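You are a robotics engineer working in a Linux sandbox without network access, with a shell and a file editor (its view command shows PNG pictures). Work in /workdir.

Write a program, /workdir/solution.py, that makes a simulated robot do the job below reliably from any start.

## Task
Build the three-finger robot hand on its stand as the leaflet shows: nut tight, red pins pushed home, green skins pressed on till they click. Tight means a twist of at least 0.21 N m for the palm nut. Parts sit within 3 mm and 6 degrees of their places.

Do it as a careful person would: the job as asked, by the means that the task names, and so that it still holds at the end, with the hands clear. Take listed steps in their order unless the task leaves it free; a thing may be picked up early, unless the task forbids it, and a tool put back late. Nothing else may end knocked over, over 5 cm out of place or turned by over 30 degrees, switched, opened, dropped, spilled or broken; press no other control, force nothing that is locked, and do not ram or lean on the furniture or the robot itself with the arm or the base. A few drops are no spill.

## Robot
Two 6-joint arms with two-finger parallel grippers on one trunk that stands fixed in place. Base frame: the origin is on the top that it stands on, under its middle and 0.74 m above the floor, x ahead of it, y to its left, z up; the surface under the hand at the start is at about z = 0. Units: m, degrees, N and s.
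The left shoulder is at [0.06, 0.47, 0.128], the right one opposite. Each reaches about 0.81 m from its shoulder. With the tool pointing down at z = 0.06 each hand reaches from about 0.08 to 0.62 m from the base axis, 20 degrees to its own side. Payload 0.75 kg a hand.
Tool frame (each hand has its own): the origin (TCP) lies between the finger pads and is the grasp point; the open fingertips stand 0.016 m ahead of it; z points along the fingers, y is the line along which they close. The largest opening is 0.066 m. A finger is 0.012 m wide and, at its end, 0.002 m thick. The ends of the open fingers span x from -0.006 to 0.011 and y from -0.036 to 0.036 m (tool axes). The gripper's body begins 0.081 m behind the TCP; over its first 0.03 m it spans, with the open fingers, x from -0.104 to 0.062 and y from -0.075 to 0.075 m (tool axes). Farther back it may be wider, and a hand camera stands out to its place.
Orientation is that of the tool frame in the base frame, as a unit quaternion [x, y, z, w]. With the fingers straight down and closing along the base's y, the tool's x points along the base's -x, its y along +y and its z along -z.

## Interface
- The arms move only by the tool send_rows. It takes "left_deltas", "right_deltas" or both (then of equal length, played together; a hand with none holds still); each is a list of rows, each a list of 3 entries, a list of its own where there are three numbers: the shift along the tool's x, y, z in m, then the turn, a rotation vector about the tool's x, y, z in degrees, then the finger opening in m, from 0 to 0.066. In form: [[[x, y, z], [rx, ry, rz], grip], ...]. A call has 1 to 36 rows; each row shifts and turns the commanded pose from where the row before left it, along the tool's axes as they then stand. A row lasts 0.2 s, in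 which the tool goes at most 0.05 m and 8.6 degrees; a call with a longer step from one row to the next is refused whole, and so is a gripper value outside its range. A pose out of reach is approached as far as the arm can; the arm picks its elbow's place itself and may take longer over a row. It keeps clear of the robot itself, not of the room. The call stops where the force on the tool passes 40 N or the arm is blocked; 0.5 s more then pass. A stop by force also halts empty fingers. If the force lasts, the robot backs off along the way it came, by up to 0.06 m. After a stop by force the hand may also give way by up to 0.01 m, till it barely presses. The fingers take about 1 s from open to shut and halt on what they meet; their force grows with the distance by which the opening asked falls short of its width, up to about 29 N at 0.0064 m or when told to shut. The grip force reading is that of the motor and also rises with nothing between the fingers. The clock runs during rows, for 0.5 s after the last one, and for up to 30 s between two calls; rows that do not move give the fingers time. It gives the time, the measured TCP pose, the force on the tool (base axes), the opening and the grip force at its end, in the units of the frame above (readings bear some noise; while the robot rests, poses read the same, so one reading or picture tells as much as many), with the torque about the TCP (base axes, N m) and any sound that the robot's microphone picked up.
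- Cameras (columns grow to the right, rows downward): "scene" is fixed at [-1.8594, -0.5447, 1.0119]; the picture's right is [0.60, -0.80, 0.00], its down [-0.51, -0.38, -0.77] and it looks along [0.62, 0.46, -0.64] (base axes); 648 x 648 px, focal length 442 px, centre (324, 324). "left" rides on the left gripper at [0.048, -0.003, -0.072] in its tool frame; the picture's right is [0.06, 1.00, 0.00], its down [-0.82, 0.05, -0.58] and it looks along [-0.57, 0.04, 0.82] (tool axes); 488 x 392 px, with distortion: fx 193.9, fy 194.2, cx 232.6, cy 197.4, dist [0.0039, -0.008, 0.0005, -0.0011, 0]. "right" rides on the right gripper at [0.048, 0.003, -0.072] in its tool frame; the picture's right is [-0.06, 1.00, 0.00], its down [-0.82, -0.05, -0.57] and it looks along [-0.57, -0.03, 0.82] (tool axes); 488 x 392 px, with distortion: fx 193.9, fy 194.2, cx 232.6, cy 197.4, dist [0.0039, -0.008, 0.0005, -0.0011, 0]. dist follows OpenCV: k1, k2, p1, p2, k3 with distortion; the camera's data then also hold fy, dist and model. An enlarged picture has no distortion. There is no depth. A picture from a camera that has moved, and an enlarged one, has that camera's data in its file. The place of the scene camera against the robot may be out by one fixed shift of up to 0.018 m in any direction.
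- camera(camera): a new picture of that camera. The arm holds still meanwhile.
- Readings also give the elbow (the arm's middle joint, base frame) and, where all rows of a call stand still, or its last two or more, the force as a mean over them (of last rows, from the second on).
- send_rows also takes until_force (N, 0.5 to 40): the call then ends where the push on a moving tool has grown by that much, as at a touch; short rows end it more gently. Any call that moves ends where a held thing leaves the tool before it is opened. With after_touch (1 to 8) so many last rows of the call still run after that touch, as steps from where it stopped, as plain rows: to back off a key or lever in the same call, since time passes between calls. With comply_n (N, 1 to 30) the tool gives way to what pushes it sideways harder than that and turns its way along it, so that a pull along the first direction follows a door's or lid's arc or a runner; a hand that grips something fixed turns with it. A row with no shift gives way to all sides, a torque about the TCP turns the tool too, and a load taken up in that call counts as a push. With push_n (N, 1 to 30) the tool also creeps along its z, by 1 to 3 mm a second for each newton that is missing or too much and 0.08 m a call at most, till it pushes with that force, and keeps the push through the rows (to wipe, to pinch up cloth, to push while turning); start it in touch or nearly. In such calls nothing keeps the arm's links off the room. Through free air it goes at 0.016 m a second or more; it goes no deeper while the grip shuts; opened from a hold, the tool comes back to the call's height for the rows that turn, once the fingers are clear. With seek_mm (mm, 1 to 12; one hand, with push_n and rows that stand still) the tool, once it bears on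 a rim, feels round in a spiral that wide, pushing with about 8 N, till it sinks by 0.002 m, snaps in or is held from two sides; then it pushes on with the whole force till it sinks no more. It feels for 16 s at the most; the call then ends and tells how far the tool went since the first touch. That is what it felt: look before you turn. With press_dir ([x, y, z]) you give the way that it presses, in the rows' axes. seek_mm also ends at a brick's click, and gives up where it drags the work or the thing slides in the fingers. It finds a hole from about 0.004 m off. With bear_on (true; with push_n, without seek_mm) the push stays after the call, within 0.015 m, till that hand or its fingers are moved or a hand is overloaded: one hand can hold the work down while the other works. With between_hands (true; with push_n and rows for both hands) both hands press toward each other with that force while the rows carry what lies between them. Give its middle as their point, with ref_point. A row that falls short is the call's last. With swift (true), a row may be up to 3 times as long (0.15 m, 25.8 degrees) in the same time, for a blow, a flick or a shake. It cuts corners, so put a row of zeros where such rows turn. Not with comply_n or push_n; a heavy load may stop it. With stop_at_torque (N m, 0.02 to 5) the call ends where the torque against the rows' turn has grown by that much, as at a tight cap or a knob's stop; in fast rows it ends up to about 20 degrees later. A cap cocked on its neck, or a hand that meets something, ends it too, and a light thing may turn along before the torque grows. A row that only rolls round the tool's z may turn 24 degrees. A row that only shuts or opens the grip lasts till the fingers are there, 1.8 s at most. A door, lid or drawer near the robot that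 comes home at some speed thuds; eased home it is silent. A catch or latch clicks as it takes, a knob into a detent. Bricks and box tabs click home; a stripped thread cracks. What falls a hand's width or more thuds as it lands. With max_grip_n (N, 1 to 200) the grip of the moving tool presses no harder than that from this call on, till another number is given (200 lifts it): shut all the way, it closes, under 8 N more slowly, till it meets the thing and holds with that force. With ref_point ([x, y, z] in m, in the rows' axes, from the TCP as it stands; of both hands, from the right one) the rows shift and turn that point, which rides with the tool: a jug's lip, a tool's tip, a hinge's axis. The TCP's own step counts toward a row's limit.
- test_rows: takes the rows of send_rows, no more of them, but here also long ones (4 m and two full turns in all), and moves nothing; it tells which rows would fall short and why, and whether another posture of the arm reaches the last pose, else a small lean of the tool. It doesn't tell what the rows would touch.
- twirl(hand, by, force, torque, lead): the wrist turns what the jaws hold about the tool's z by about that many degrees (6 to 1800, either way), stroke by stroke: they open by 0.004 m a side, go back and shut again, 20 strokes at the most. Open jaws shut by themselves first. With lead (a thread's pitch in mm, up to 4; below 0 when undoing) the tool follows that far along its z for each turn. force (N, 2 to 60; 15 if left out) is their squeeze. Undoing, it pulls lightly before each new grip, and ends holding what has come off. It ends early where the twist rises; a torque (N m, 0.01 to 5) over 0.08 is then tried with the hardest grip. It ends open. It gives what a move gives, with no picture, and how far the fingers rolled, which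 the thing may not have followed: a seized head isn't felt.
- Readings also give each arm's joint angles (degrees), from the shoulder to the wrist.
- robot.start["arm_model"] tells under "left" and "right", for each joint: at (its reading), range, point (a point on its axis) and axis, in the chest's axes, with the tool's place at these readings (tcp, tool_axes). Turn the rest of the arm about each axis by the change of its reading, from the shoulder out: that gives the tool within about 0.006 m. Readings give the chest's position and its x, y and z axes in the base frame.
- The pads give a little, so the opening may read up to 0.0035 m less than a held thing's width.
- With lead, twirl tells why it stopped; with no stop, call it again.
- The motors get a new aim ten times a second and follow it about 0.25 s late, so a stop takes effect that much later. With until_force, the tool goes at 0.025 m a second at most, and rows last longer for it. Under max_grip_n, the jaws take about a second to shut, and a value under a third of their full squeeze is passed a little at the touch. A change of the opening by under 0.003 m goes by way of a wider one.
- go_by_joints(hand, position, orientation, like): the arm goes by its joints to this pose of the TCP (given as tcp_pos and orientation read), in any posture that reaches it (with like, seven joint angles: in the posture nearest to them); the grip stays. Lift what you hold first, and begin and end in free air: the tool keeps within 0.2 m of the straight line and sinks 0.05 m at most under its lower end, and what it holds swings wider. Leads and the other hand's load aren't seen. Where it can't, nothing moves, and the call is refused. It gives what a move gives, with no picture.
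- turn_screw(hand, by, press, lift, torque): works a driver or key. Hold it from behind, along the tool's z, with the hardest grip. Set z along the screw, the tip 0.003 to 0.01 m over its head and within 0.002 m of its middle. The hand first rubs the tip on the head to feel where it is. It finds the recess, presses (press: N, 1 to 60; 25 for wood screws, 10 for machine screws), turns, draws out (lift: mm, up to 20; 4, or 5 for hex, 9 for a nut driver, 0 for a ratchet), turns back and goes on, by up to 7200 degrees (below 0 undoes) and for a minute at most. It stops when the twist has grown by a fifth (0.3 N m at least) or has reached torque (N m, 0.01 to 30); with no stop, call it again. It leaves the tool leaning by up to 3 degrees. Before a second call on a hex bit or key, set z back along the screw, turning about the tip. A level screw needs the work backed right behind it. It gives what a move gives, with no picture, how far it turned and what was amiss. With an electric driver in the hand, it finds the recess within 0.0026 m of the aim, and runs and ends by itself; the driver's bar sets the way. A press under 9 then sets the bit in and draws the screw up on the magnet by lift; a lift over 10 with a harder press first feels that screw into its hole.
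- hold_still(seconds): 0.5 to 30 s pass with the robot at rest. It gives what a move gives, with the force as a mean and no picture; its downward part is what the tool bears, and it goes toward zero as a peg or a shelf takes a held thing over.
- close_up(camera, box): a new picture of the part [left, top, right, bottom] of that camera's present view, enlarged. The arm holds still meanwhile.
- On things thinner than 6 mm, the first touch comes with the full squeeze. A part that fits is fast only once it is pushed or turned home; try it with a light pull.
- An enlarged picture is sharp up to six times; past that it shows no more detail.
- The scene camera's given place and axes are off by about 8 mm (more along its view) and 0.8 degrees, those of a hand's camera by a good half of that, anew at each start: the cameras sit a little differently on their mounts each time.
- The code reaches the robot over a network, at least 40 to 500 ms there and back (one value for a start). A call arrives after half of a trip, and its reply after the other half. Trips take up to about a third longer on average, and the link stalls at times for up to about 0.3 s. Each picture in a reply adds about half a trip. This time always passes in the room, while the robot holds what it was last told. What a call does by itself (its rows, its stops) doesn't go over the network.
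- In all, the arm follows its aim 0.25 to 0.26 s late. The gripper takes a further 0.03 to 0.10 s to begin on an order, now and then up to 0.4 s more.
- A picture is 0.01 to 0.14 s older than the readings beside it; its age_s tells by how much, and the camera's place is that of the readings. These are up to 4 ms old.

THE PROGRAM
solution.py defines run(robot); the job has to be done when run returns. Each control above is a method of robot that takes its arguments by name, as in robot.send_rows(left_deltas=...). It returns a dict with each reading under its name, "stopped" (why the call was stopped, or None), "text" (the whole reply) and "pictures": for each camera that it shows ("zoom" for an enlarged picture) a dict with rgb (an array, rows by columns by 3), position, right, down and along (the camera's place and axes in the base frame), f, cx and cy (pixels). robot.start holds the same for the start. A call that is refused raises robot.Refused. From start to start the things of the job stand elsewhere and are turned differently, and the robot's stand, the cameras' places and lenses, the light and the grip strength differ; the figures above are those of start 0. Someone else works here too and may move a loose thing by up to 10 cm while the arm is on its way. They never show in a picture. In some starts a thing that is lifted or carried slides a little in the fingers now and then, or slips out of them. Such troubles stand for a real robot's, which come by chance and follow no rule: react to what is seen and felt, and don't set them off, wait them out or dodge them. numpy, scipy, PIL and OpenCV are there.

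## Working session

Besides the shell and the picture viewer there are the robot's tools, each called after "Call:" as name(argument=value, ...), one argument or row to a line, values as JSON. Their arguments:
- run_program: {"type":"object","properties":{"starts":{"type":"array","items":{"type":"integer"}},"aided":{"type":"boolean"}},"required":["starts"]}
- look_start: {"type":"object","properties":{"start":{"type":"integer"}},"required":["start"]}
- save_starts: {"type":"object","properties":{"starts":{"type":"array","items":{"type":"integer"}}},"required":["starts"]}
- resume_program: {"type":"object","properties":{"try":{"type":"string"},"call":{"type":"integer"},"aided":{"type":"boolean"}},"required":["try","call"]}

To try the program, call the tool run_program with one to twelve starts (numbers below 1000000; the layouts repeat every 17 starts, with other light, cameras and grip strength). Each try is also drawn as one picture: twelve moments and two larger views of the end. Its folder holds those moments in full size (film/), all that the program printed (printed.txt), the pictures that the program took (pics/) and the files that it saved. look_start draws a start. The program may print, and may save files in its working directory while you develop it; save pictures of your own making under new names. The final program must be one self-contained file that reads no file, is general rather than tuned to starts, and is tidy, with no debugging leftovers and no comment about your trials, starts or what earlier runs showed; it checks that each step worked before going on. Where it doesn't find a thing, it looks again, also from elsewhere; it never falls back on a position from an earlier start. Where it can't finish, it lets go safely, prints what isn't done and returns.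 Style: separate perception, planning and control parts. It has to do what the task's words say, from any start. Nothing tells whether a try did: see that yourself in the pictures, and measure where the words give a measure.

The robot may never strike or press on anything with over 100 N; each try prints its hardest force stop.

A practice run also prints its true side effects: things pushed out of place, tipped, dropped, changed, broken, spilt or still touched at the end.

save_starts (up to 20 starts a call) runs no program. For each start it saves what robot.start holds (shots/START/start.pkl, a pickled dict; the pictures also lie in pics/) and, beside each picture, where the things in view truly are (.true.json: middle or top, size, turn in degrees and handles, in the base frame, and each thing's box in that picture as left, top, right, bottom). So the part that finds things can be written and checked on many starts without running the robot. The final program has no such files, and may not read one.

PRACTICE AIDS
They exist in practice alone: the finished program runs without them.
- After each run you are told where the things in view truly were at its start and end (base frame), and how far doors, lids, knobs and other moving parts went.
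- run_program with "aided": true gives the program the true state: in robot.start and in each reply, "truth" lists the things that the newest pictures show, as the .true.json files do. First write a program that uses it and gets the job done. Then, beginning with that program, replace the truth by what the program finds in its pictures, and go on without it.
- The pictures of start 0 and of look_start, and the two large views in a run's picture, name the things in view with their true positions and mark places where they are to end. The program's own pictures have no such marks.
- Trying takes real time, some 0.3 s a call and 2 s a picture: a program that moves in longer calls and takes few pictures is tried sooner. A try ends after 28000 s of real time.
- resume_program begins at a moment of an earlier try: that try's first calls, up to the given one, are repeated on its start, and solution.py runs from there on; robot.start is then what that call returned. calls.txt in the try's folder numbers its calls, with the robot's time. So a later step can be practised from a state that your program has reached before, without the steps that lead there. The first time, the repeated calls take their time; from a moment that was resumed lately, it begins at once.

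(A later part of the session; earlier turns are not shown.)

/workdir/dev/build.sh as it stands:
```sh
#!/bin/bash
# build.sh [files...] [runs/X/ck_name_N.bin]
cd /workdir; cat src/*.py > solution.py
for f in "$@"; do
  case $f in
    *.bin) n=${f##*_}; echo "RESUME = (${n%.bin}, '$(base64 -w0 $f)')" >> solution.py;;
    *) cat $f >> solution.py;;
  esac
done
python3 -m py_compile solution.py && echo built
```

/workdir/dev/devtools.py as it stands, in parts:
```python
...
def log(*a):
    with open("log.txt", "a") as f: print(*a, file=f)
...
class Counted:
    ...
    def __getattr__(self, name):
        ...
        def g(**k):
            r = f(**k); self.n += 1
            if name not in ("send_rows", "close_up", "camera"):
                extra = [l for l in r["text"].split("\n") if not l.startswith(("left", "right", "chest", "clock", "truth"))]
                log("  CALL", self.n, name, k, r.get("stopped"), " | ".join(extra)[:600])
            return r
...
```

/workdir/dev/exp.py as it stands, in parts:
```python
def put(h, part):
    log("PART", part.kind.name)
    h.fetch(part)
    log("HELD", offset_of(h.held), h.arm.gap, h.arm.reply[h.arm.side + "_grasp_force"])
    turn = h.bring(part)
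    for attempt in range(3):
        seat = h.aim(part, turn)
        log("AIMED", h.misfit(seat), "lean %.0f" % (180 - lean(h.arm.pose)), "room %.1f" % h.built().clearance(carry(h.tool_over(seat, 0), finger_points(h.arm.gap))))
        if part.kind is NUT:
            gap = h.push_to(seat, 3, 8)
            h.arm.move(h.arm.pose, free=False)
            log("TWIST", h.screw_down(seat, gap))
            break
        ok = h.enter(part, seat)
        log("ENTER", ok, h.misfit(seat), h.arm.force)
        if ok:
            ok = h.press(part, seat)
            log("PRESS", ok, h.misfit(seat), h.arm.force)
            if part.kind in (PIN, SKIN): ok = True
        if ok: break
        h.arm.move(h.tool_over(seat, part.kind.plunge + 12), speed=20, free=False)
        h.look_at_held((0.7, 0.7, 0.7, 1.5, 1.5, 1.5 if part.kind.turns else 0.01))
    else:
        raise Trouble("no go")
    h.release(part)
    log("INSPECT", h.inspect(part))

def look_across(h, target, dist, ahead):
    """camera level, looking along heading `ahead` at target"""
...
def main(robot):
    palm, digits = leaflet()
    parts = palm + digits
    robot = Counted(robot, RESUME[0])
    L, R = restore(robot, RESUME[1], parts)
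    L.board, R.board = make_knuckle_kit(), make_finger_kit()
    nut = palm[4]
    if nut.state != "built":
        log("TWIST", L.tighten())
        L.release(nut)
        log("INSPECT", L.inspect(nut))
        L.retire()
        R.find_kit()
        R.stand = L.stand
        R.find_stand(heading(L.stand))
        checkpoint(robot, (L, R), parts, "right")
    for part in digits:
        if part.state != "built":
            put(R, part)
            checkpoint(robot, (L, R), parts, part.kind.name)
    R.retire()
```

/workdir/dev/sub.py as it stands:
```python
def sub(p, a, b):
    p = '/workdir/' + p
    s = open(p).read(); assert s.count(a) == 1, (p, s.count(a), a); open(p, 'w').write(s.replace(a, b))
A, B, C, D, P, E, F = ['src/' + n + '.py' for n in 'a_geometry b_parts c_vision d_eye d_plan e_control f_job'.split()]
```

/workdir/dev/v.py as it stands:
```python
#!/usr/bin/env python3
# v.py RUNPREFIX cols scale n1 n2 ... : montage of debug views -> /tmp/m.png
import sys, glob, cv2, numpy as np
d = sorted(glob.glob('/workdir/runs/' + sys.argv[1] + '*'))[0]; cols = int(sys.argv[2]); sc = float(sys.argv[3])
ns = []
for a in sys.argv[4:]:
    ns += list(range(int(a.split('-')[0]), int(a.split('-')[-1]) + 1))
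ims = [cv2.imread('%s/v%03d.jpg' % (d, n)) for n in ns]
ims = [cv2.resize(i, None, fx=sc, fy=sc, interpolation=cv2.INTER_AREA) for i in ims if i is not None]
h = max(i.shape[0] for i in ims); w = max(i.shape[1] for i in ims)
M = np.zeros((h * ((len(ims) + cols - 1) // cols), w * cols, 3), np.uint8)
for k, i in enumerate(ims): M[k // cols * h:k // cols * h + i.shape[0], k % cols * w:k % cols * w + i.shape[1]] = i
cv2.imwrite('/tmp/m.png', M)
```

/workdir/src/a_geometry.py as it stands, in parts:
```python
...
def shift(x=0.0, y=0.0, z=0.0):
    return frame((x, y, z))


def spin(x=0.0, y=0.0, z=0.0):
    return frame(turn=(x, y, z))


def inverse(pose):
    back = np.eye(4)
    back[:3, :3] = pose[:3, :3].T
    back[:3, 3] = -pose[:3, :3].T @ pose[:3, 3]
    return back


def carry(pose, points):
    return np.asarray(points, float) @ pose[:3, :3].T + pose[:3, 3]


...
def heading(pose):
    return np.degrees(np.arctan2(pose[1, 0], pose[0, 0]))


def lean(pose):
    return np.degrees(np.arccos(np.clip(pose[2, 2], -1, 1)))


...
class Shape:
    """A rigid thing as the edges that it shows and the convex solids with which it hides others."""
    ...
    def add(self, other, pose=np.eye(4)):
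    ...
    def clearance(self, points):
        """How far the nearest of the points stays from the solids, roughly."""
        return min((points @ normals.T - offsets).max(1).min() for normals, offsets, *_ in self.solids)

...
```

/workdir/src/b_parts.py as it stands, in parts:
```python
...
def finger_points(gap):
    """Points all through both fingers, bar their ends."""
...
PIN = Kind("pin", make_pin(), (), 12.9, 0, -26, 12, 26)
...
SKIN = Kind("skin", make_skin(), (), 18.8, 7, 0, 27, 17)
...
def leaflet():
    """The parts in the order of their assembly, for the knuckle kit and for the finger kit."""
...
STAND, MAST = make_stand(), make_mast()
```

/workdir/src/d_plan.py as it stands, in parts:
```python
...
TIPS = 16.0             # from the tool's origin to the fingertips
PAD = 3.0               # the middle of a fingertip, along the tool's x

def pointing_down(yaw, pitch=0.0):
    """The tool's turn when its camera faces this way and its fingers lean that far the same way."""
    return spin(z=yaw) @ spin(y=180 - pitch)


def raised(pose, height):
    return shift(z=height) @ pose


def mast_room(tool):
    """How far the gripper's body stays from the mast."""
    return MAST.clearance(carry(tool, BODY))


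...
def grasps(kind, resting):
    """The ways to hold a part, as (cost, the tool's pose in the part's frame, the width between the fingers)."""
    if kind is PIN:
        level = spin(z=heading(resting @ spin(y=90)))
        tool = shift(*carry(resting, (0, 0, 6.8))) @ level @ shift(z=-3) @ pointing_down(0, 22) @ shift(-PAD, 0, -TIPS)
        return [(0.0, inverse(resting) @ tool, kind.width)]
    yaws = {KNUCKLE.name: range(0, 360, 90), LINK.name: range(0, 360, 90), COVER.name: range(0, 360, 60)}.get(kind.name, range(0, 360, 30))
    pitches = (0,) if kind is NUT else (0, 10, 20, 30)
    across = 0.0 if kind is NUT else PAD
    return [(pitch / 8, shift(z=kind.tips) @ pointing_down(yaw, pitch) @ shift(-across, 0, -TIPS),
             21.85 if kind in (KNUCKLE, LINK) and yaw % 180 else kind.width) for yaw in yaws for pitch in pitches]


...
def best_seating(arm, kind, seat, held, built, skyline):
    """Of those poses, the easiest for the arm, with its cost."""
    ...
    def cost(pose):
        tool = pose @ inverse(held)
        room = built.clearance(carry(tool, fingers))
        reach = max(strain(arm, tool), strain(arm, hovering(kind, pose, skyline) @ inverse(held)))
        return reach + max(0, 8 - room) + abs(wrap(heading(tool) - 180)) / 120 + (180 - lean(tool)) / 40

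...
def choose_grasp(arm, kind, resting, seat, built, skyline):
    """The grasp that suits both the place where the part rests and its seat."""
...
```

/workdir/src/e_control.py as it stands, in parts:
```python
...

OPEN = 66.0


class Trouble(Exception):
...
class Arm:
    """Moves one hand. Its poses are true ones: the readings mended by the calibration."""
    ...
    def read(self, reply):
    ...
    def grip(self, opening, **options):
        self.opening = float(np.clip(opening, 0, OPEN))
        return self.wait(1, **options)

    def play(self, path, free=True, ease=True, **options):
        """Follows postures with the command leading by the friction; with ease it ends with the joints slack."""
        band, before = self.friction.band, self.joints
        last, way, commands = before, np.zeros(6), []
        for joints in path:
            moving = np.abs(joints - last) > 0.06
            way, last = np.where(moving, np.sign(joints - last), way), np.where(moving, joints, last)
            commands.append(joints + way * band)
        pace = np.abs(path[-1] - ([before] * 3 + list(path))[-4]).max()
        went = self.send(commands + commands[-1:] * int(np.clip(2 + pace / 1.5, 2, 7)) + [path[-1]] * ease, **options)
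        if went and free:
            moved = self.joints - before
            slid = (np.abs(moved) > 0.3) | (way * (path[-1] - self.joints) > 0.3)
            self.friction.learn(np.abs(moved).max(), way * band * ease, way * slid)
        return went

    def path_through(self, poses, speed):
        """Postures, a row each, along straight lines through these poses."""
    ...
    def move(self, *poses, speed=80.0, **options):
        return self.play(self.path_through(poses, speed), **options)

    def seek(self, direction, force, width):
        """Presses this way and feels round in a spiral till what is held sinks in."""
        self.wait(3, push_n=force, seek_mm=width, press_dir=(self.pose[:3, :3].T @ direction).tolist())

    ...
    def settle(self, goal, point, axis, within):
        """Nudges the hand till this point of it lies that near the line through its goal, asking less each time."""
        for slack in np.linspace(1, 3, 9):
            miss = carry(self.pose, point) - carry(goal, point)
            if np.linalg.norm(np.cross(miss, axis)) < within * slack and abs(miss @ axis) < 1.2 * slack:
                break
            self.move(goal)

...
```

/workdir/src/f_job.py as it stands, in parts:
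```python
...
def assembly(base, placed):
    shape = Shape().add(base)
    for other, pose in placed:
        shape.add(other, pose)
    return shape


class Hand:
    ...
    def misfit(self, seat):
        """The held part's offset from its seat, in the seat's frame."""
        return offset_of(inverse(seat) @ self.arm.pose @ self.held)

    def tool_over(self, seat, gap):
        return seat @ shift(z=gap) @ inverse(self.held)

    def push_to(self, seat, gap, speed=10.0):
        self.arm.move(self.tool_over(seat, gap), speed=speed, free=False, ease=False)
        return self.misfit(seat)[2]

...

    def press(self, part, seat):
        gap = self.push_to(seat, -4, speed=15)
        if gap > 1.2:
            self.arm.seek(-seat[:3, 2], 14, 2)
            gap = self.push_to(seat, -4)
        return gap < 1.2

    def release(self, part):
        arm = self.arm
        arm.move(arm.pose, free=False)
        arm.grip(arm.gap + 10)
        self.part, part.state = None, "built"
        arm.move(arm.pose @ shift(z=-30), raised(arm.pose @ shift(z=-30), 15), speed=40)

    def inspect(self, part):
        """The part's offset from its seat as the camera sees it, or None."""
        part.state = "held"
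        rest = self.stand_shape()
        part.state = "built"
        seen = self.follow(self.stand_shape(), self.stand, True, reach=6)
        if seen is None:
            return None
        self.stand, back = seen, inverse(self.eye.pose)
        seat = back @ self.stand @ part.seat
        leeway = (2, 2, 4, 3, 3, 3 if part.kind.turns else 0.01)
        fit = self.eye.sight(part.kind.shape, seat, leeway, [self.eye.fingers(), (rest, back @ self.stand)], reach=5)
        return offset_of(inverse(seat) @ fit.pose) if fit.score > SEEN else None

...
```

View /tmp/m.png

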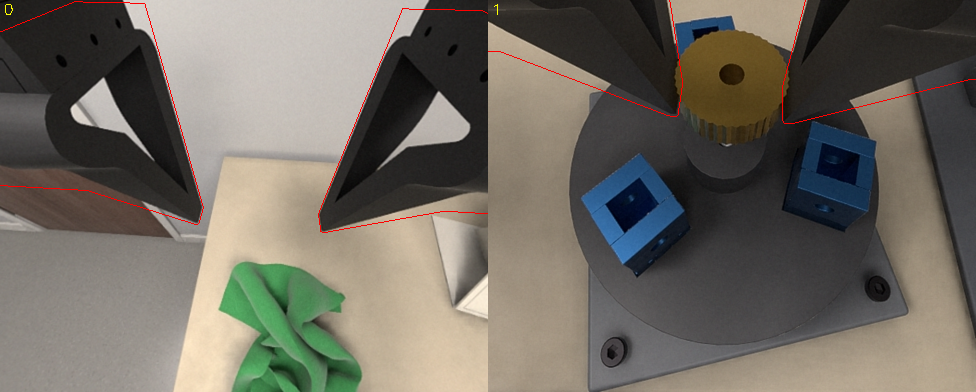

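```bash
cd /workdir
python3 - <<'EOF'
exec(open('dev/sub.py').read())
sub(E,'''    def play(self, path, free=True, ease=True, **options):''','''    def play(self, path, free=True, ease=True, load=np.zeros(6), **options):''')
sub(E,'''        for joints in path:
            moving''','''        for row, joints in enumerate(path, 1):
            moving''')
sub(E,"commands.append(joints + way * band)","commands.append(joints + way * band + load * row / len(path))")
sub(E,'''    def seek(self''','''    def press(self, goal, point, force):
        """Goes to a nearby pose while this point of the hand takes up a force, which stays on."""
        jacobian = self.linkage.jacobian(self.joints)
        levers = np.degrees(jacobian[:3].T) + np.cross(jacobian[3:].T, self.pose[:3, :3] @ point)
        load = np.degrees(levers @ force / 1000 / STIFFNESS)
        path = self.path_through([goal], 15)
        return self.play(path + path[-1:] * (4 - len(path)), free=False, ease=False, load=load)

    def seek(self''')
sub(E,"OPEN = 66.0\n","OPEN = 66.0\nSTIFFNESS = np.array([43, 265, 227, 78, 37, 10.4])      # of the joints, in N m a radian\n")
sub(P,'''        level = spin(z=heading(resting @ spin(y=90)))
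        tool = shift(*carry(resting, (0, 0, 6.8))) @ level @ shift(z=-3) @ pointing_down(0, 22) @ shift(-PAD, 0, -TIPS)
        return [(0.0, inverse(resting) @ tool, kind.width)]
''','''        head = inverse(resting) @ shift(*carry(resting, (0, 0, 7))) @ spin(z=heading(resting @ spin(y=90))) @ shift(z=-3)
        return [(cost, head @ pointing_down(yaw, pitch) @ shift(-PAD, 0, -TIPS), kind.width)
                for cost, yaw, pitch in ((0, 0, 18), (0.5, 0, 14), (2, 0, 10), (3, 180, -16), (3.5, 180, -12), (5, 180, -8))]
''')
sub(P,"room = built.clearance(carry(tool, fingers))","room = built.clearance(carry(pose @ shift(z=PIN_SHORT * (kind is PIN)) @ inverse(held), fingers))")
sub(P,"max(0, 8 - room)","2 * max(0, 5 - room)")
sub(P,"PAD = 3.0 ","PIN_SHORT = 8.0         # how far short of home a pin is let go, to be pushed the rest of the way\nPAD = 3.0 ")
s=open(F).read()
i=s.index("    def press(self, part"); j=s.index("    def inspect(")
s=s[:i]+'''    def press(self, part, seat, forces, short=0.0):
        """Presses the held part on, harder and harder, till it is no farther than this from its seat."""
        gap = self.push_to(seat, short, speed=15)
        for force in forces:
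            self.arm.press(self.tool_over(seat, max(gap - 5, short - 1)), self.held[:3, 3], -force * seat[:3, 2])
            gap = self.misfit(seat)[2]
            if gap < short + 1.2:
                return True
        return False

    def let_go(self):
        arm = self.arm
        arm.move(arm.pose, free=False)
        arm.grip(arm.gap + 9)
        self.part.state, self.part = "built", None

    def withdraw(self):
        arm = self.arm
        arm.move(arm.pose @ shift(z=-30), raised(arm.pose @ shift(z=-30), 15), speed=40)

    def push_pin(self, seat, gap):
        """Pushes a pin that sticks out by this much home with the shut fingertips."""
        arm, axis = self.arm, seat[:3, 2]
        tool = arm.pose
        edge = np.array([PAD - 5 * np.sign(tool[:3, 0] @ axis), 0, TIPS - 3])
        tool[:3, 3] += carry(seat, (0, 0, PIN.top)) - carry(tool, edge)

        def sticks_out():
            return (carry(arm.pose, edge) - carry(tool, edge)) @ axis

        arm.move(shift(*axis * (gap + 6)) @ tool, speed=30)
        arm.grip(0.5)
        arm.settle(shift(*axis * (gap + 5)) @ tool, edge, axis, 1.0)
        for force in (2, 4, 6, 9, 12, 15):
            arm.press(shift(*axis * max(sticks_out() - 8, -1)) @ tool, edge, -force * axis)
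            log("PUSHPIN", force, sticks_out(), arm.force)
            if force > 5 and sticks_out() < 1.5:
                break
        arm.move(shift(*axis * 10) @ tool, speed=30, free=False)
        arm.opening = 30

'''+s[j:]
open(F,'w').write(s)
s=open('dev/exp.py').read()
i=s.index("        if ok:\n"); j=s.index("        if ok: break")
s=s[:i]+'''        if ok:
            forces = {"skin": (5, 8, 11, 14, 17, 20), "pin": (1, 3, 6)}.get(part.kind.name, (6, 12))
            ok = h.press(part, seat, forces, PIN_SHORT * (part.kind is PIN))
            log("PRESS", ok, h.misfit(seat), h.arm.force)
            if part.kind is SKIN or part.kind is PIN and h.misfit(seat)[2] < 15: ok = True
'''+s[j:]
s=s.replace('''    h.release(part)
    log("INSPECT", h.inspect(part))

def look''','''    gap = h.misfit(seat)[2]
    h.let_go()
    if part.kind is PIN: h.push_pin(seat, gap)
    h.withdraw()
    log("INSPECT", h.inspect(part))

def look''').replace("L.release(nut)","L.let_go(); L.withdraw()")
open('dev/exp.py','w').write(s)
s=open('dev/devtools.py').read()
s=s.replace('''            if name not in ("send_rows"''','''            snd = {k2: v for k2, v in r.items() if not k2.startswith(("left", "right", "chest")) and k2 not in ("clock", "text", "pictures", "truth", "stopped")}
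            if snd: log("  EXTRA", self.n, str(snd)[:300])
            if name not in ("send_rows"''')
open('dev/devtools.py','w').write(s)
EOF
dev/build.sh dev/devtools.py dev/exp.py runs/017_start1/ck_nutstop_236.bin
cat > /tmp/t.py <<'EOF'
exec(open('/workdir/dev/lib.py').read())
import time
st=pickle.load(open('/workdir/shots/1/start.pkl','rb'))
class Rb: start=st
arm=Arm(Rb,'right')
palm,digits=leaflet()
for sx,sy,yaw in ((159,-57,15),(140,-10,-11),(208,-26,-28),(167,-10,7),(135,-40,-2),(195,-25,21)):
  stand=shift(sx,sy)@spin(z=yaw); kit=shift(120,-265)@spin(z=-90)
  for p in palm+digits[:3]: p.state='built'
  for p in digits[3:]: p.state='kit'
  out=[]
  for p in digits[3:6]:
    t=time.time()
    built=Shape().add(assembly(STAND,[(q.kind.shape,q.seat) for q in palm+digits if q.state=='built']),stand)
    sky=max(q.seat[2,3]+q.kind.top for q in palm+digits if q.state=='built')
    try:
      g,w=choose_grasp(arm,p.kind,kit@p.slot,stand@p.seat,built,sky)
      c,pose=best_seating(arm,p.kind,stand@p.seat,inverse(g),built,sky); tool=pose@shift(z=8)@g
      out.append('%s c%.1f l%.0f r%.0f m%.0f'%('a' if g[2,0]>0 else 'b',c,180-lean(tool),built.clearance(carry(tool,finger_points(w+8))),mast_room(tool)))
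    except Trouble as e: out.append(p.kind.name+' NONE')
    p.state='built'
  print(sx,sy,yaw,' | '.join(out),'%.1fs'%(time.time()-t))
EOF
python3 /tmp/t.py
```

```text
built
159 -57 15 a c4.0 l14 r5 m81 | a c0.9 l19 r8 m31 | a c1.9 l19 r8 m123 0.5s
140 -10 -11 b c6.2 l13 r5 m106 | a c3.8 l14 r5 m21 | a c1.6 l19 r8 m85 0.4s
208 -26 -28 b c5.0 l17 r5 m188 | a c0.5 l19 r8 m65 | a c1.5 l19 r8 m112 0.4s
167 -10 7 a c9.9 l10 r4 m105 | a c0.8 l19 r8 m28 | a c1.8 l19 r8 m109 0.6s
135 -40 -2 a c8.3 l17 r8 m98 | a c2.7 l14 r5 m24 | a c1.7 l19 r8 m95 0.4s
195 -25 21 a c8.6 l14 r5 m110 | a c0.9 l19 r8 m31 | a c1.9 l19 r8 m146 0.6s
```

Call:
resume_program(
  try="017_start1",
  call=236,
  aided=true,
)

```text
start 1: the program ran to its end; ended at 1175 s after 356 calls; force stops 0; side effects: none; picture: runs/020_start1/film.png
truly, at the start (base frame, m): palm stand middle [0.159, -0.057, 0.042], turned -75.0 degrees; palm cover middle [0.153, 0.257, 0.019], turned -94.0 degrees; knuckle middle [0.055, 0.292, 0.028], turned -94.0 degrees; finger link middle [0.225, -0.205, 0.042], turned -90.0 degrees; hinge pin middle [0.168, -0.205, 0.014], turned -90.0 degrees; knuckle middle [0.05, 0.227, 0.028], turned -94.0 degrees; finger link middle [0.224, -0.267, 0.042], turned -90.0 degrees; hinge pin middle [0.167, -0.267, 0.014], turned -90.0 degrees; knuckle middle [0.045, 0.161, 0.028], turned -94.0 degrees; finger link middle [0.224, -0.329, 0.042], turned -90.0 degrees; hinge pin middle [0.167, -0.329, 0.014], turned -90.0 degrees; palm nut middle [0.162, 0.15, 0.014], turned -94.0 degrees; fingertip skin middle [0.069, -0.204, 0.02], turned -90.0 degrees; fingertip skin middle [0.068, -0.266, 0.02], turned -90.0 degrees; fingertip skin middle [0.068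, -0.328, 0.02], turned -90.0 degrees; backdrop cloth middle [0.324, 0.408, 0.02], its own corners [[0.223, 0.483, 0.005], [0.269, 0.387, 0.001], [0.374, 0.317, 0.001], [0.364, 0.528, 0.001]], 28% lying open
truly, at the end (base frame, m): palm stand middle [0.159, -0.057, 0.042], turned -84.0 degrees; palm cover middle [0.159, -0.056, 0.062], turned 156.0 degrees; knuckle middle [0.197, -0.052, 0.061], turned -174.0 degrees; finger link middle [0.197, -0.052, 0.094], turned -174.0 degrees; hinge pin middle [0.196, -0.047, 0.07], turned -173.0 degrees; knuckle middle [0.136, -0.026, 0.061], turned -54.0 degrees; finger link middle [0.136, -0.026, 0.094], turned -54.0 degrees; knuckle middle [0.143, -0.091, 0.061], turned -114.0 degrees; finger link middle [0.143, -0.091, 0.094], turned -114.0 degrees; palm nut middle [0.159, -0.057, 0.08], turned -122.0 degrees; fingertip skin middle [0.197, -0.052, 0.151], turned -84.0 degrees; fingertip skin middle [0.067, -0.332, 0.02], turned -90.0 degrees; backdrop cloth middle [0.324, 0.408, 0.02], its own corners [[0.223, 0.483, 0.005], [0.269, 0.387, 0.001], [0.374, 0.317, 0.001], [0.364, 0.528, 0.001]], 28% lying open; knuckle kit board middle [0.112, 0.222, 0.008], turned -94.0 degrees; finger kit board middle [0.142, -0.269, 0.015], turned -90.0 degrees
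EXC Trouble('a kit or the stand is not to be seen')
```

```bash
cd /workdir; ls runs | tail -1; grep -v -E "^    t" runs/020*/log.txt | sed 's/ sd .*//; s/ off .*//' | awk '/sight/{printf "%s:%s ", $2, $5; next} {print}' | cut -c1-230
```

```text
020_start1
TWIST 0.28354971376661997
  EXTRA 248 {'2.23 times; it has an f, cx and cy of its own': ''}
v001:0.77   EXTRA 249 {'2.54 times; it has an f, cx and cy of its own': ''}
v002:0.95 INSPECT [ 0.37 -0.41 -0.38 -0.31 -1.97  0.  ]
  EXTRA 252 {'1.22 times; it has an f, cx and cy of its own': ''}
  search v003 score 0.81 n 1644 [ 132.8  -262.93   -2.21   -0.83    1.25  -92.48] 1.5s
  EXTRA 254 {'1.78 times; it has an f, cx and cy of its own': ''}
v004:0.84   EXTRA 256 {'1.53 times; it has an f, cx and cy of its own': ''}
v005:0.82   EXTRA 258 {'1.52 times; it has an f, cx and cy of its own': ''}
  search v006 score 0.85 n 1304 [161.29 -58.92   1.     0.56   0.18  13.86] 1.9s
CHECKPOINT right 258
PART link
  EXTRA 260 {'5.77 times; it has an f, cx and cy of its own': ''}
v007:0.91   EXTRA 266 {'4.51 times; it has an f, cx and cy of its own': ''}
v008:0.68 HELD [   2.4    -0.3    48.55 -179.68    0.61   -0.84] 19.8 20.9
  EXTRA 268 {'2.53 times; it has an f, cx and cy of its own': ''}
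v009:0.75   EXTRA 269 {'4.52 times; it has an f, cx and cy of its own': ''}
v010:0.70   EXTRA 271 {'2.63 times; it has an f, cx and cy of its own': ''}
v011:0.72 AIMED [-0.62  0.18 22.69  0.21  0.04 -0.  ] lean 1 room 39.3
ENTER True [-0.25  0.32 14.88  0.19 -0.08 -0.08] [0.9 1.4 4. ]
PRESS True [ 0.    0.49  0.65 -0.12  0.18  0.11] [ 2.1  7.6 14.3]
  EXTRA 283 {'2.33 times; it has an f, cx and cy of its own': ''}
v012:0.75   EXTRA 284 {'5.94 times; it has an f, cx and cy of its own': ''}
v013:0.66 INSPECT [-0.38 -0.64  1.07 -0.76 -0.08 -0.17]
CHECKPOINT link 284
PART link
  EXTRA 286 {'6.03 times; it has an f, cx and cy of its own': ''}
v014:0.72   EXTRA 291 {'4.65 times; it has an f, cx and cy of its own': ''}
v015:0.70 HELD [   2.9     0.05   48.1   126.87 -127.43    0.24] 21.5 20.9
  EXTRA 293 {'2.39 times; it has an f, cx and cy of its own': ''}
v016:0.76   EXTRA 294 {'4.65 times; it has an f, cx and cy of its own': ''}
v017:0.68   EXTRA 296 {'2.23 times; it has an f, cx and cy of its own': ''}
v018:0.77 AIMED [ 0.2  -0.4  23.08  0.08 -0.02 -0.04] lean 1 room 20.1
ENTER True [ 0.8  -0.82 13.43 -0.38 -0.21  0.24] [ 0.8 -0.1  2.4]
PRESS True [ 0.25  0.37 -0.58 -0.09 -0.07  0.16] [ -1.8 -11.9   4.9]
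  EXTRA 308 {'2.29 times; it has an f, cx and cy of its own': ''}
v019:0.67   EXTRA 309 {'5.95 times; it has an f, cx and cy of its own': ''}
v020:0.81 INSPECT [ 0.19 -0.63 -0.03 -0.56 -0.04  0.  ]
CHECKPOINT link 309
PART link
  EXTRA 311 {'5.95 times; it has an f, cx and cy of its own': ''}
v021:0.73   EXTRA 318 {'4.67 times; it has an f, cx and cy of its own': ''}
v022:0.64 HELD [   2.75   -0.66   48.56 -126.38  126.59    0.22] 21.5 20.9
  EXTRA 320 {'2.26 times; it has an f, cx and cy of its own': ''}
v023:0.71   EXTRA 321 {'4.69 times; it has an f, cx and cy of its own': ''}
v024:0.68   EXTRA 323 {'2.20 times; it has an f, cx and cy of its own': ''}
v025:0.71 AIMED [ 0.48  0.06 24.63  0.06 -0.19 -0.15] lean 0 room 19.6
ENTER True [ 0.1   0.52 15.55  0.05 -0.19 -0.13] [0.  2.5 3.2]
PRESS True [-0.31  0.73 -0.52  0.09  0.17 -0.17] [ 0.5  0.4 14.8]
  EXTRA 335 {'2.19 times; it has an f, cx and cy of its own': ''}
v026:0.70   EXTRA 336 {'5.95 times; it has an f, cx and cy of its own': ''}
v027:0.70 INSPECT [-0.24  0.34  0.26  0.67  0.25 -0.34]
CHECKPOINT link 336
PART pin
  EXTRA 338 {'5.81 times; it has an f, cx and cy of its own': ''}
v028:0.70   EXTRA 343 {'5.67 times; it has an f, cx and cy of its own': ''}
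v029:0.66 HELD [ -4.35  -0.12  13.99 -78.88  79.4  -62.48] 11.700000000000001 20.7
  EXTRA 345 {'1.88 times; it has an f, cx and cy of its own': ''}
v030:0.83   EXTRA 346 {'5.60 times; it has an f, cx and cy of its own': ''}
v031:0.58   EXTRA 348 {'1.67 times; it has an f, cx and cy of its own': ''}
v032:0.79 AIMED [ 0.48  0.29 29.03  0.21 -0.06  0.12] lean 14 room -0.6
ENTER True [ 0.08 -0.95 18.98 -0.09 -0.07 -0.07] [ 3.6 15.7  0.8]
PRESS True [-0.55 -0.89  3.25  0.21 -0.38  0.27] [ 2.7  8.8 -2.5]
PUSHPIN 2 1.3139575357645976 [-0.9 12.4 -4.1]
PUSHPIN 4 -0.6474113294249992 [-0.9 25.2 -1. ]
PUSHPIN 6 -3.8953747677429913 [-5.4  1.8 -1.2]
  EXTRA 369 {'2.15 times; it has an f, cx and cy of its own': ''}
v033:0.69   EXTRA 370 {'6.02 times; it has an f, cx and cy of its own': ''}
v034:0.82 INSPECT [ 0.14 -1.01  1.56 -6.15 -0.01 -0.  ]
CHECKPOINT pin 370
PART pin
  EXTRA 372 {'5.67 times; it has an f, cx and cy of its own': ''}
v035:0.79   EXTRA 379 {'6.03 times; it has an f, cx and cy of its own': ''}
v036:0.61 HELD [ -5.79  -0.23  15.24 -82.57  81.6  -59.31] 11.799999999999999 21.1
  EXTRA 381 {'1.63 times; it has an f, cx and cy of its own': ''}
v037:0.81   EXTRA 382 {'6.03 times; it has an f, cx and cy of its own': ''}
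v038:0.59   EXTRA 384 {'1.52 times; it has an f, cx and cy of its own': ''}
v039:0.85 AIMED [-0.02 -0.44 28.61  0.16  0.    0.02] lean 18 room 3.0
ENTER True [ 0.   -0.49 19.78  0.17  0.03  0.05] [-0.1 -9.9  0.2]
PRESS True [ 0.12 -0.05  5.32  0.08  0.26 -0.03] [-0.8 -9.9 -1.2]
PUSHPIN 2 1.8889591548108413 [ -2.9 -12.7  -1.1]
PUSHPIN 4 1.4278583099440527 [-10.3 -17.9   1.1]
PUSHPIN 6 -2.1638789756531187 [-11.2 -19.    1.3]
  EXTRA 401 {'1.76 times; it has an f, cx and cy of its own': ''}
v040:0.79   EXTRA 402 {'5.95 times; it has an f, cx and cy of its own': ''}
v041:0.79 INSPECT [-0.42 -0.46  1.46 -6.72 -0.23 -0.  ]
CHECKPOINT pin 402
PART pin
  EXTRA 404 {'5.81 times; it has an f, cx and cy of its own': ''}
v042:0.77   EXTRA 410 {'5.95 times; it has an f, cx and cy of its own': ''}
v043:0.59 HELD [ -4.43  -0.07  16.5  -81.85  82.1  -60.23] 11.799999999999999 21.5
  EXTRA 413 {'1.65 times; it has an f, cx and cy of its own': ''}
v044:0.83   EXTRA 414 {'5.94 times; it has an f, cx and cy of its own': ''}
v045:0.49   EXTRA 416 {'1.50 times; it has an f, cx and cy of its own': ''}
v046:0.90 AIMED [-0.15  0.65 29.22  0.04 -0.02  0.08] lean 17 room 2.6
ENTER True [-1.09 -0.93 19.12 -0.12 -0.09 -0.1 ] [ 5.4  8.8 -1.2]
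PRESS True [ 0.16  0.03  4.78 -0.11  0.35  0.01] [ 1.   0.8 -1.2]
PUSHPIN 2 1.0395449284030802 [10.2  7.8 -0.8]
PUSHPIN 4 0.703820201471583 [16.9  3.8 -2.2]
PUSHPIN 6 -5.195093798521925 [  8.7 -10.6  -3.1]
  EXTRA 435 {'1.77 times; it has an f, cx and cy of its own': ''}
v047:0.74   EXTRA 436 {'5.94 times; it has an f, cx and cy of its own': ''}
v048:0.80 INSPECT [-0.04 -0.33  1.77  0.38 -0.12  0.  ]
CHECKPOINT pin 436
PART core
  EXTRA 439 {'6.03 times; it has an f, cx and cy of its own': ''}
v049:0.88   EXTRA 444 {'5.61 times; it has an f, cx and cy of its own': ''}
v050:0.94 HELD [   2.41   -0.1    19.75  127.38 -126.98    0.17] 17.7 20.8
  EXTRA 446 {'2.16 times; it has an f, cx and cy of its own': ''}
v051:0.66   EXTRA 447 {'5.61 times; it has an f, cx and cy of its own': ''}
v052:0.92   EXTRA 449 {'2.21 times; it has an f, cx and cy of its own': ''}
v053:0.67 AIMED [-0.21  0.09 12.02 -0.02 -0.01 -0.06] lean 0 room 16.8
ENTER True [-0.42  0.35  1.72 -0.14 -0.12 -0.02] [0.5 2.3 4.9]
PRESS True [-0.26  0.25  0.71 -0.01  0.33  0.11] [ 3.4  8.9 14.5]
  EXTRA 457 {'2.37 times; it has an f, cx and cy of its own': ''}
v054:0.68   EXTRA 458 {'6.02 times; it has an f, cx and cy of its own': ''}
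v055:0.92 INSPECT [-0.19  0.17  0.63 -0.11  0.17 -0.  ]
CHECKPOINT core 458
PART core
  EXTRA 460 {'5.94 times; it has an f, cx and cy of its own': ''}
v056:0.86   EXTRA 466 {'5.68 times; it has an f, cx and cy of its own': ''}
v057:0.90 HELD [   1.47   -0.16   20.31 -127.49  126.61    0.19] 17.7 20.5
  EXTRA 468 {'2.99 times; it has an f, cx and cy of its own': ''}
v058:0.63   EXTRA 469 {'5.68 times; it has an f, cx and cy of its own': ''}
v059:0.90   EXTRA 471 {'2.26 times; it has an f, cx and cy of its own': ''}
v060:0.68 AIMED [ 0.14 -0.71  9.4  -0.04 -0.27 -0.09] lean 0 room 17.3
ENTER True [-0.17 -0.51  1.7  -0.16 -0.38 -0.06] [0.3 0.4 2.1]
PRESS True [ 0.39 -0.81  0.9   0.1   0.3  -0.03] [ 2.4 12.8  9.8]
  EXTRA 484 {'2.32 times; it has an f, cx and cy of its own': ''}
v061:0.68   EXTRA 485 {'6.02 times; it has an f, cx and cy of its own': ''}
v062:0.90 INSPECT [ 0.19  0.33  0.84  0.13  0.28 -0.  ]
CHECKPOINT core 485
PART core
  EXTRA 487 {'5.94 times; it has an f, cx and cy of its own': ''}
v063:0.85   EXTRA 501 {'5.94 times; it has an f, cx and cy of its own': ''}
v064:0.93 HELD [   2.36   -0.11   26.12  127.23 -127.27   -0.37] 10.7 21.3
  EXTRA 503 {'3.17 times; it has an f, cx and cy of its own': ''}
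v065:0.60   EXTRA 504 {'5.94 times; it has an f, cx and cy of its own': ''}
v066:0.97   EXTRA 506 {'2.80 times; it has an f, cx and cy of its own': ''}
v067:0.62 AIMED [-0.2  -0.12 12.77 -0.17  0.05  0.03] lean 0 room 23.1
ENTER True [-0.44 -0.15  0.79 -0.21 -0.41 -0.04] [1.3 1.1 8. ]
PRESS True [-0.8  -0.09  0.59  0.16  0.15 -0.03] [ 0.3  2.4 20.2]
  EXTRA 516 {'3.11 times; it has an f, cx and cy of its own': ''}
v068:0.59   EXTRA 517 {'5.95 times; it has an f, cx and cy of its own': ''}
v069:0.90 INSPECT [ 0.22 -0.01  0.5  -0.12 -0.19  0.  ]
CHECKPOINT core 517
PART skin
  EXTRA 519 {'5.94 times; it has an f, cx and cy of its own': ''}
v070:0.96   EXTRA 526 {'5.95 times; it has an f, cx and cy of its own': ''}
v071:0.95 HELD [   3.91   -0.14   22.85 -127.1   126.83   -0.11] 17.9 20.9
  EXTRA 528 {'2.40 times; it has an f, cx and cy of its own': ''}
v072:0.64   EXTRA 529 {'5.94 times; it has an f, cx and cy of its own': ''}
v073:0.97   EXTRA 531 {'2.50 times; it has an f, cx and cy of its own': ''}
v074:0.60 AIMED [ 0.52 -0.11 20.01 -0.18 -0.12 -0.07] lean 0 room 7.1
ENTER True [ 0.77 -0.6   9.92  0.05 -0.01 -0.01] [0.4 0.5 2.6]
  EXTRA 537 {'heard': 'snap'}
PRESS True [ 0.14  0.38  0.7   0.07  0.45 -0.08] [ 2.9  8.2 19.3]
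  EXTRA 542 {'2.44 times; it has an f, cx and cy of its own': ''}
v075:0.60   EXTRA 543 {'5.94 times; it has an f, cx and cy of its own': ''}
v076:0.87 INSPECT [ 0.07  0.24  1.26 -0.08 -0.29  0.  ]
CHECKPOINT skin 543
PART skin
  EXTRA 545 {'5.95 times; it has an f, cx and cy of its own': ''}
v077:1.00   EXTRA 551 {'5.95 times; it has an f, cx and cy of its own': ''}
v078:0.97 HELD [   2.69   -0.11   22.32 -127.13  127.16   -0.2 ] 17.9 21.0
  EXTRA 553 {'2.55 times; it has an f, cx and cy of its own': ''}
v079:0.68   EXTRA 554 {'5.95 times; it has an f, cx and cy of its own': ''}
v080:1.00   EXTRA 556 {'2.43 times; it has an f, cx and cy of its own': ''}
v081:0.69 AIMED [-0.4  -0.15 18.11 -0.09 -0.21  0.02] lean 1 room 6.7
ENTER True [-0.1  -0.05 10.32  0.03 -0.1  -0.05] [ 1.8 11.   2.4]
  EXTRA 562 {'heard': 'snap'}
PRESS True [-0.15  0.22  1.11  0.04  0.24 -0.01] [-1.4 -7.8 10.7]
  EXTRA 568 {'2.31 times; it has an f, cx and cy of its own': ''}
v082:0.66   EXTRA 569 {'5.94 times; it has an f, cx and cy of its own': ''}
v083:0.90 INSPECT [ 0.57  0.28  1.85  0.41 -0.18  0.  ]
CHECKPOINT skin 569
PART skin
  EXTRA 571 {'5.94 times; it has an f, cx and cy of its own': ''}
v084:1.00   EXTRA 585 {'5.94 times; it has an f, cx and cy of its own': ''}
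v085:0.20 HELD [   0.65   -0.     91.63  119.9  -120.7    14.83] 0.0 16.2
  EXTRA 588 {'0.93 times; it has an f, cx and cy of its own': ''}
  search v086 score 0.57 n 79 [ 180.37 -142.7     3.19   -1.05    0.77   33.79] 2.4s
  EXTRA 590 {'0.93 times; it has an f, cx and cy of its own': ''}
  search v087 score 0.20 n 299 [ 109.41 -181.11   -3.72   -0.41    1.25   26.73] 3.7s
  EXTRA 592 {'0.93 times; it has an f, cx and cy of its own': ''}
  search v088 score 0.34 n 189 [  74.17 -188.12   11.97   -1.53   -0.56   21.63] 4.3s
Traceback (most recent call last):
  File "solution.py", line 1434, in run
    main(robot)
    ~~~~^^^^^^^
  File "solution.py", line 1492, in main
    put(R, part)
    ~~~^^^^^^^^^
  File "solution.py", line 1443, in put
  File "solution.py", line 1200, in bring
    self.find_stand(heading(self.stand))
    ~~~~~~~~~~~~~~~^^^^^^^^^^^^^^^^^^^^^
  File "solution.py", line 1157, in find_stand
    self.stand = self.survey(self.stand_shape(), middle, turn + np.arange(-56, 57, 8))
                 ~~~~~~~~~~~^^^^^^^^^^^^^^^^^^^^^^^^^^^^^^^^^^^^^^^^^^^^^^^^^^^^^^^^^^
  File "solution.py", line 1133, in survey
    raise Trouble("a kit or the stand is not to be seen")
<run_path>.Trouble: a kit or the stand is not to be seen
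```

```bash
cd /workdir && sed -i 's/            if snd: log/            if snd and name != "close_up": log/' dev/devtools.py
grep -A9 "sight v063" runs/020_start1/log.txt | grep -v EXTRA | cut -c1-330; grep -B2 -A4 "sight v084" runs/020_start1/log.txt | grep -v EXTRA | cut -c1-400; python3 dev/v.py 020_start1 4 0.45 8 11 13 28 29 32 33 34 45 48 63 64 74 75 76 84
```

```text
  sight v063 x5.9 score 0.85 n 73 off [ 0.7   2.07 -0.22 -0.    0.02  0.  ] sd [0.05 0.13 0.35 0.28 0.22 0.01]
    t993 r rows 13 at [ 115.72 -331.39   44.63] lead [ 0.39  1.76  0.83 -0.28 -2.5   0.64] F [-1.4 -0.7  6. ] gap 36.7   
    t994 r rows 5 at [ 115.62 -331.69   44.43] lead [ 0.39  1.8   0.75 -0.28 -2.47  0.65] F [-1.4 -1.1  6. ] gap 36.7   
    t995 r rows 5 at [ 115.52 -331.89   44.23] lead [ 0.39  1.82  0.69 -0.28 -2.43  0.64] F [-2.  -0.5  5.7] gap 36.7   
    t996 r rows 5 at [ 115.42 -331.89   44.03] lead [ 0.44  1.66  0.74 -0.36 -2.47  0.75] F [-1.7 -1.2  5.4] gap 36.7   
    t997 r rows 5 at [ 115.41 -332.09   43.83] lead [ 0.47  1.67  0.69 -0.37 -2.43  0.78] F [-0.4 -1.7  5.5] gap 36.7   
    t998 r rows 5 at [ 115.41 -332.19   43.73] lead [ 0.49  1.68  0.66 -0.37 -2.4   0.79] F [-1.6 -0.9  4.8] gap 36.7   
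    t998 r rows 5 at [ 115.31 -332.29   43.53] lead [ 0.46  1.67  0.62 -0.37 -2.35  0.78] F [-1.2 -2.1  4.3] gap 36.7   
    t999 r rows 5 at [ 115.11 -332.29   43.53] lead [ 0.39  1.69  0.61 -0.37 -2.36  0.59] F [-1.5 -1.1  4.1] gap 36.7   
    t1000 r rows 5 at [ 115.01 -332.49   43.43] lead [ 0.39  1.73  0.56 -0.37 -2.35  0.58] F [-2.6 -2.1  4.2] gap 36.7   
    t1143 r rows 35 at [  70.43 -329.56   75.02] lead [ 0.21  0.48 -0.25  0.13  0.09  0.47] F [-0.7  2.  -0.9] gap 37.1   
  sight v084 x5.9 score 1.00 n 48 off [ 6.44  1.35  0.51  0.07 -0.14  0.  ] sd [0.05 0.1  0.33 0.25 0.2  0.01]
    t1144 r rows 13 at [  70.72 -328.47   74.92] lead [ -0.23   6.53   6.51   0.01 -12.35   0.01] F [0.8 0.6 2.2] gap 37.1   
    t1145 r rows 11 at [  70.39 -333.93   75.62] lead [ -0.17   6.59   6.62  -0.02 -14.14   0.18] F [-0.5 -2.  -4.1] gap 37.1   
    t1146 r rows 11 at [  70.02 -338.34   82.91] lead [ -0.35   7.19   7.81   0.07 -17.53  -0.09] F [-0.5  2.  -6.4] gap 37.1   
    t1147 r rows 12 at [  70.1  -344.05   99.68] lead [ -0.05   8.23  10.63  -0.   -23.8   -0.1 ] F [-1.   1.8 -6.2] gap 37.1   
```

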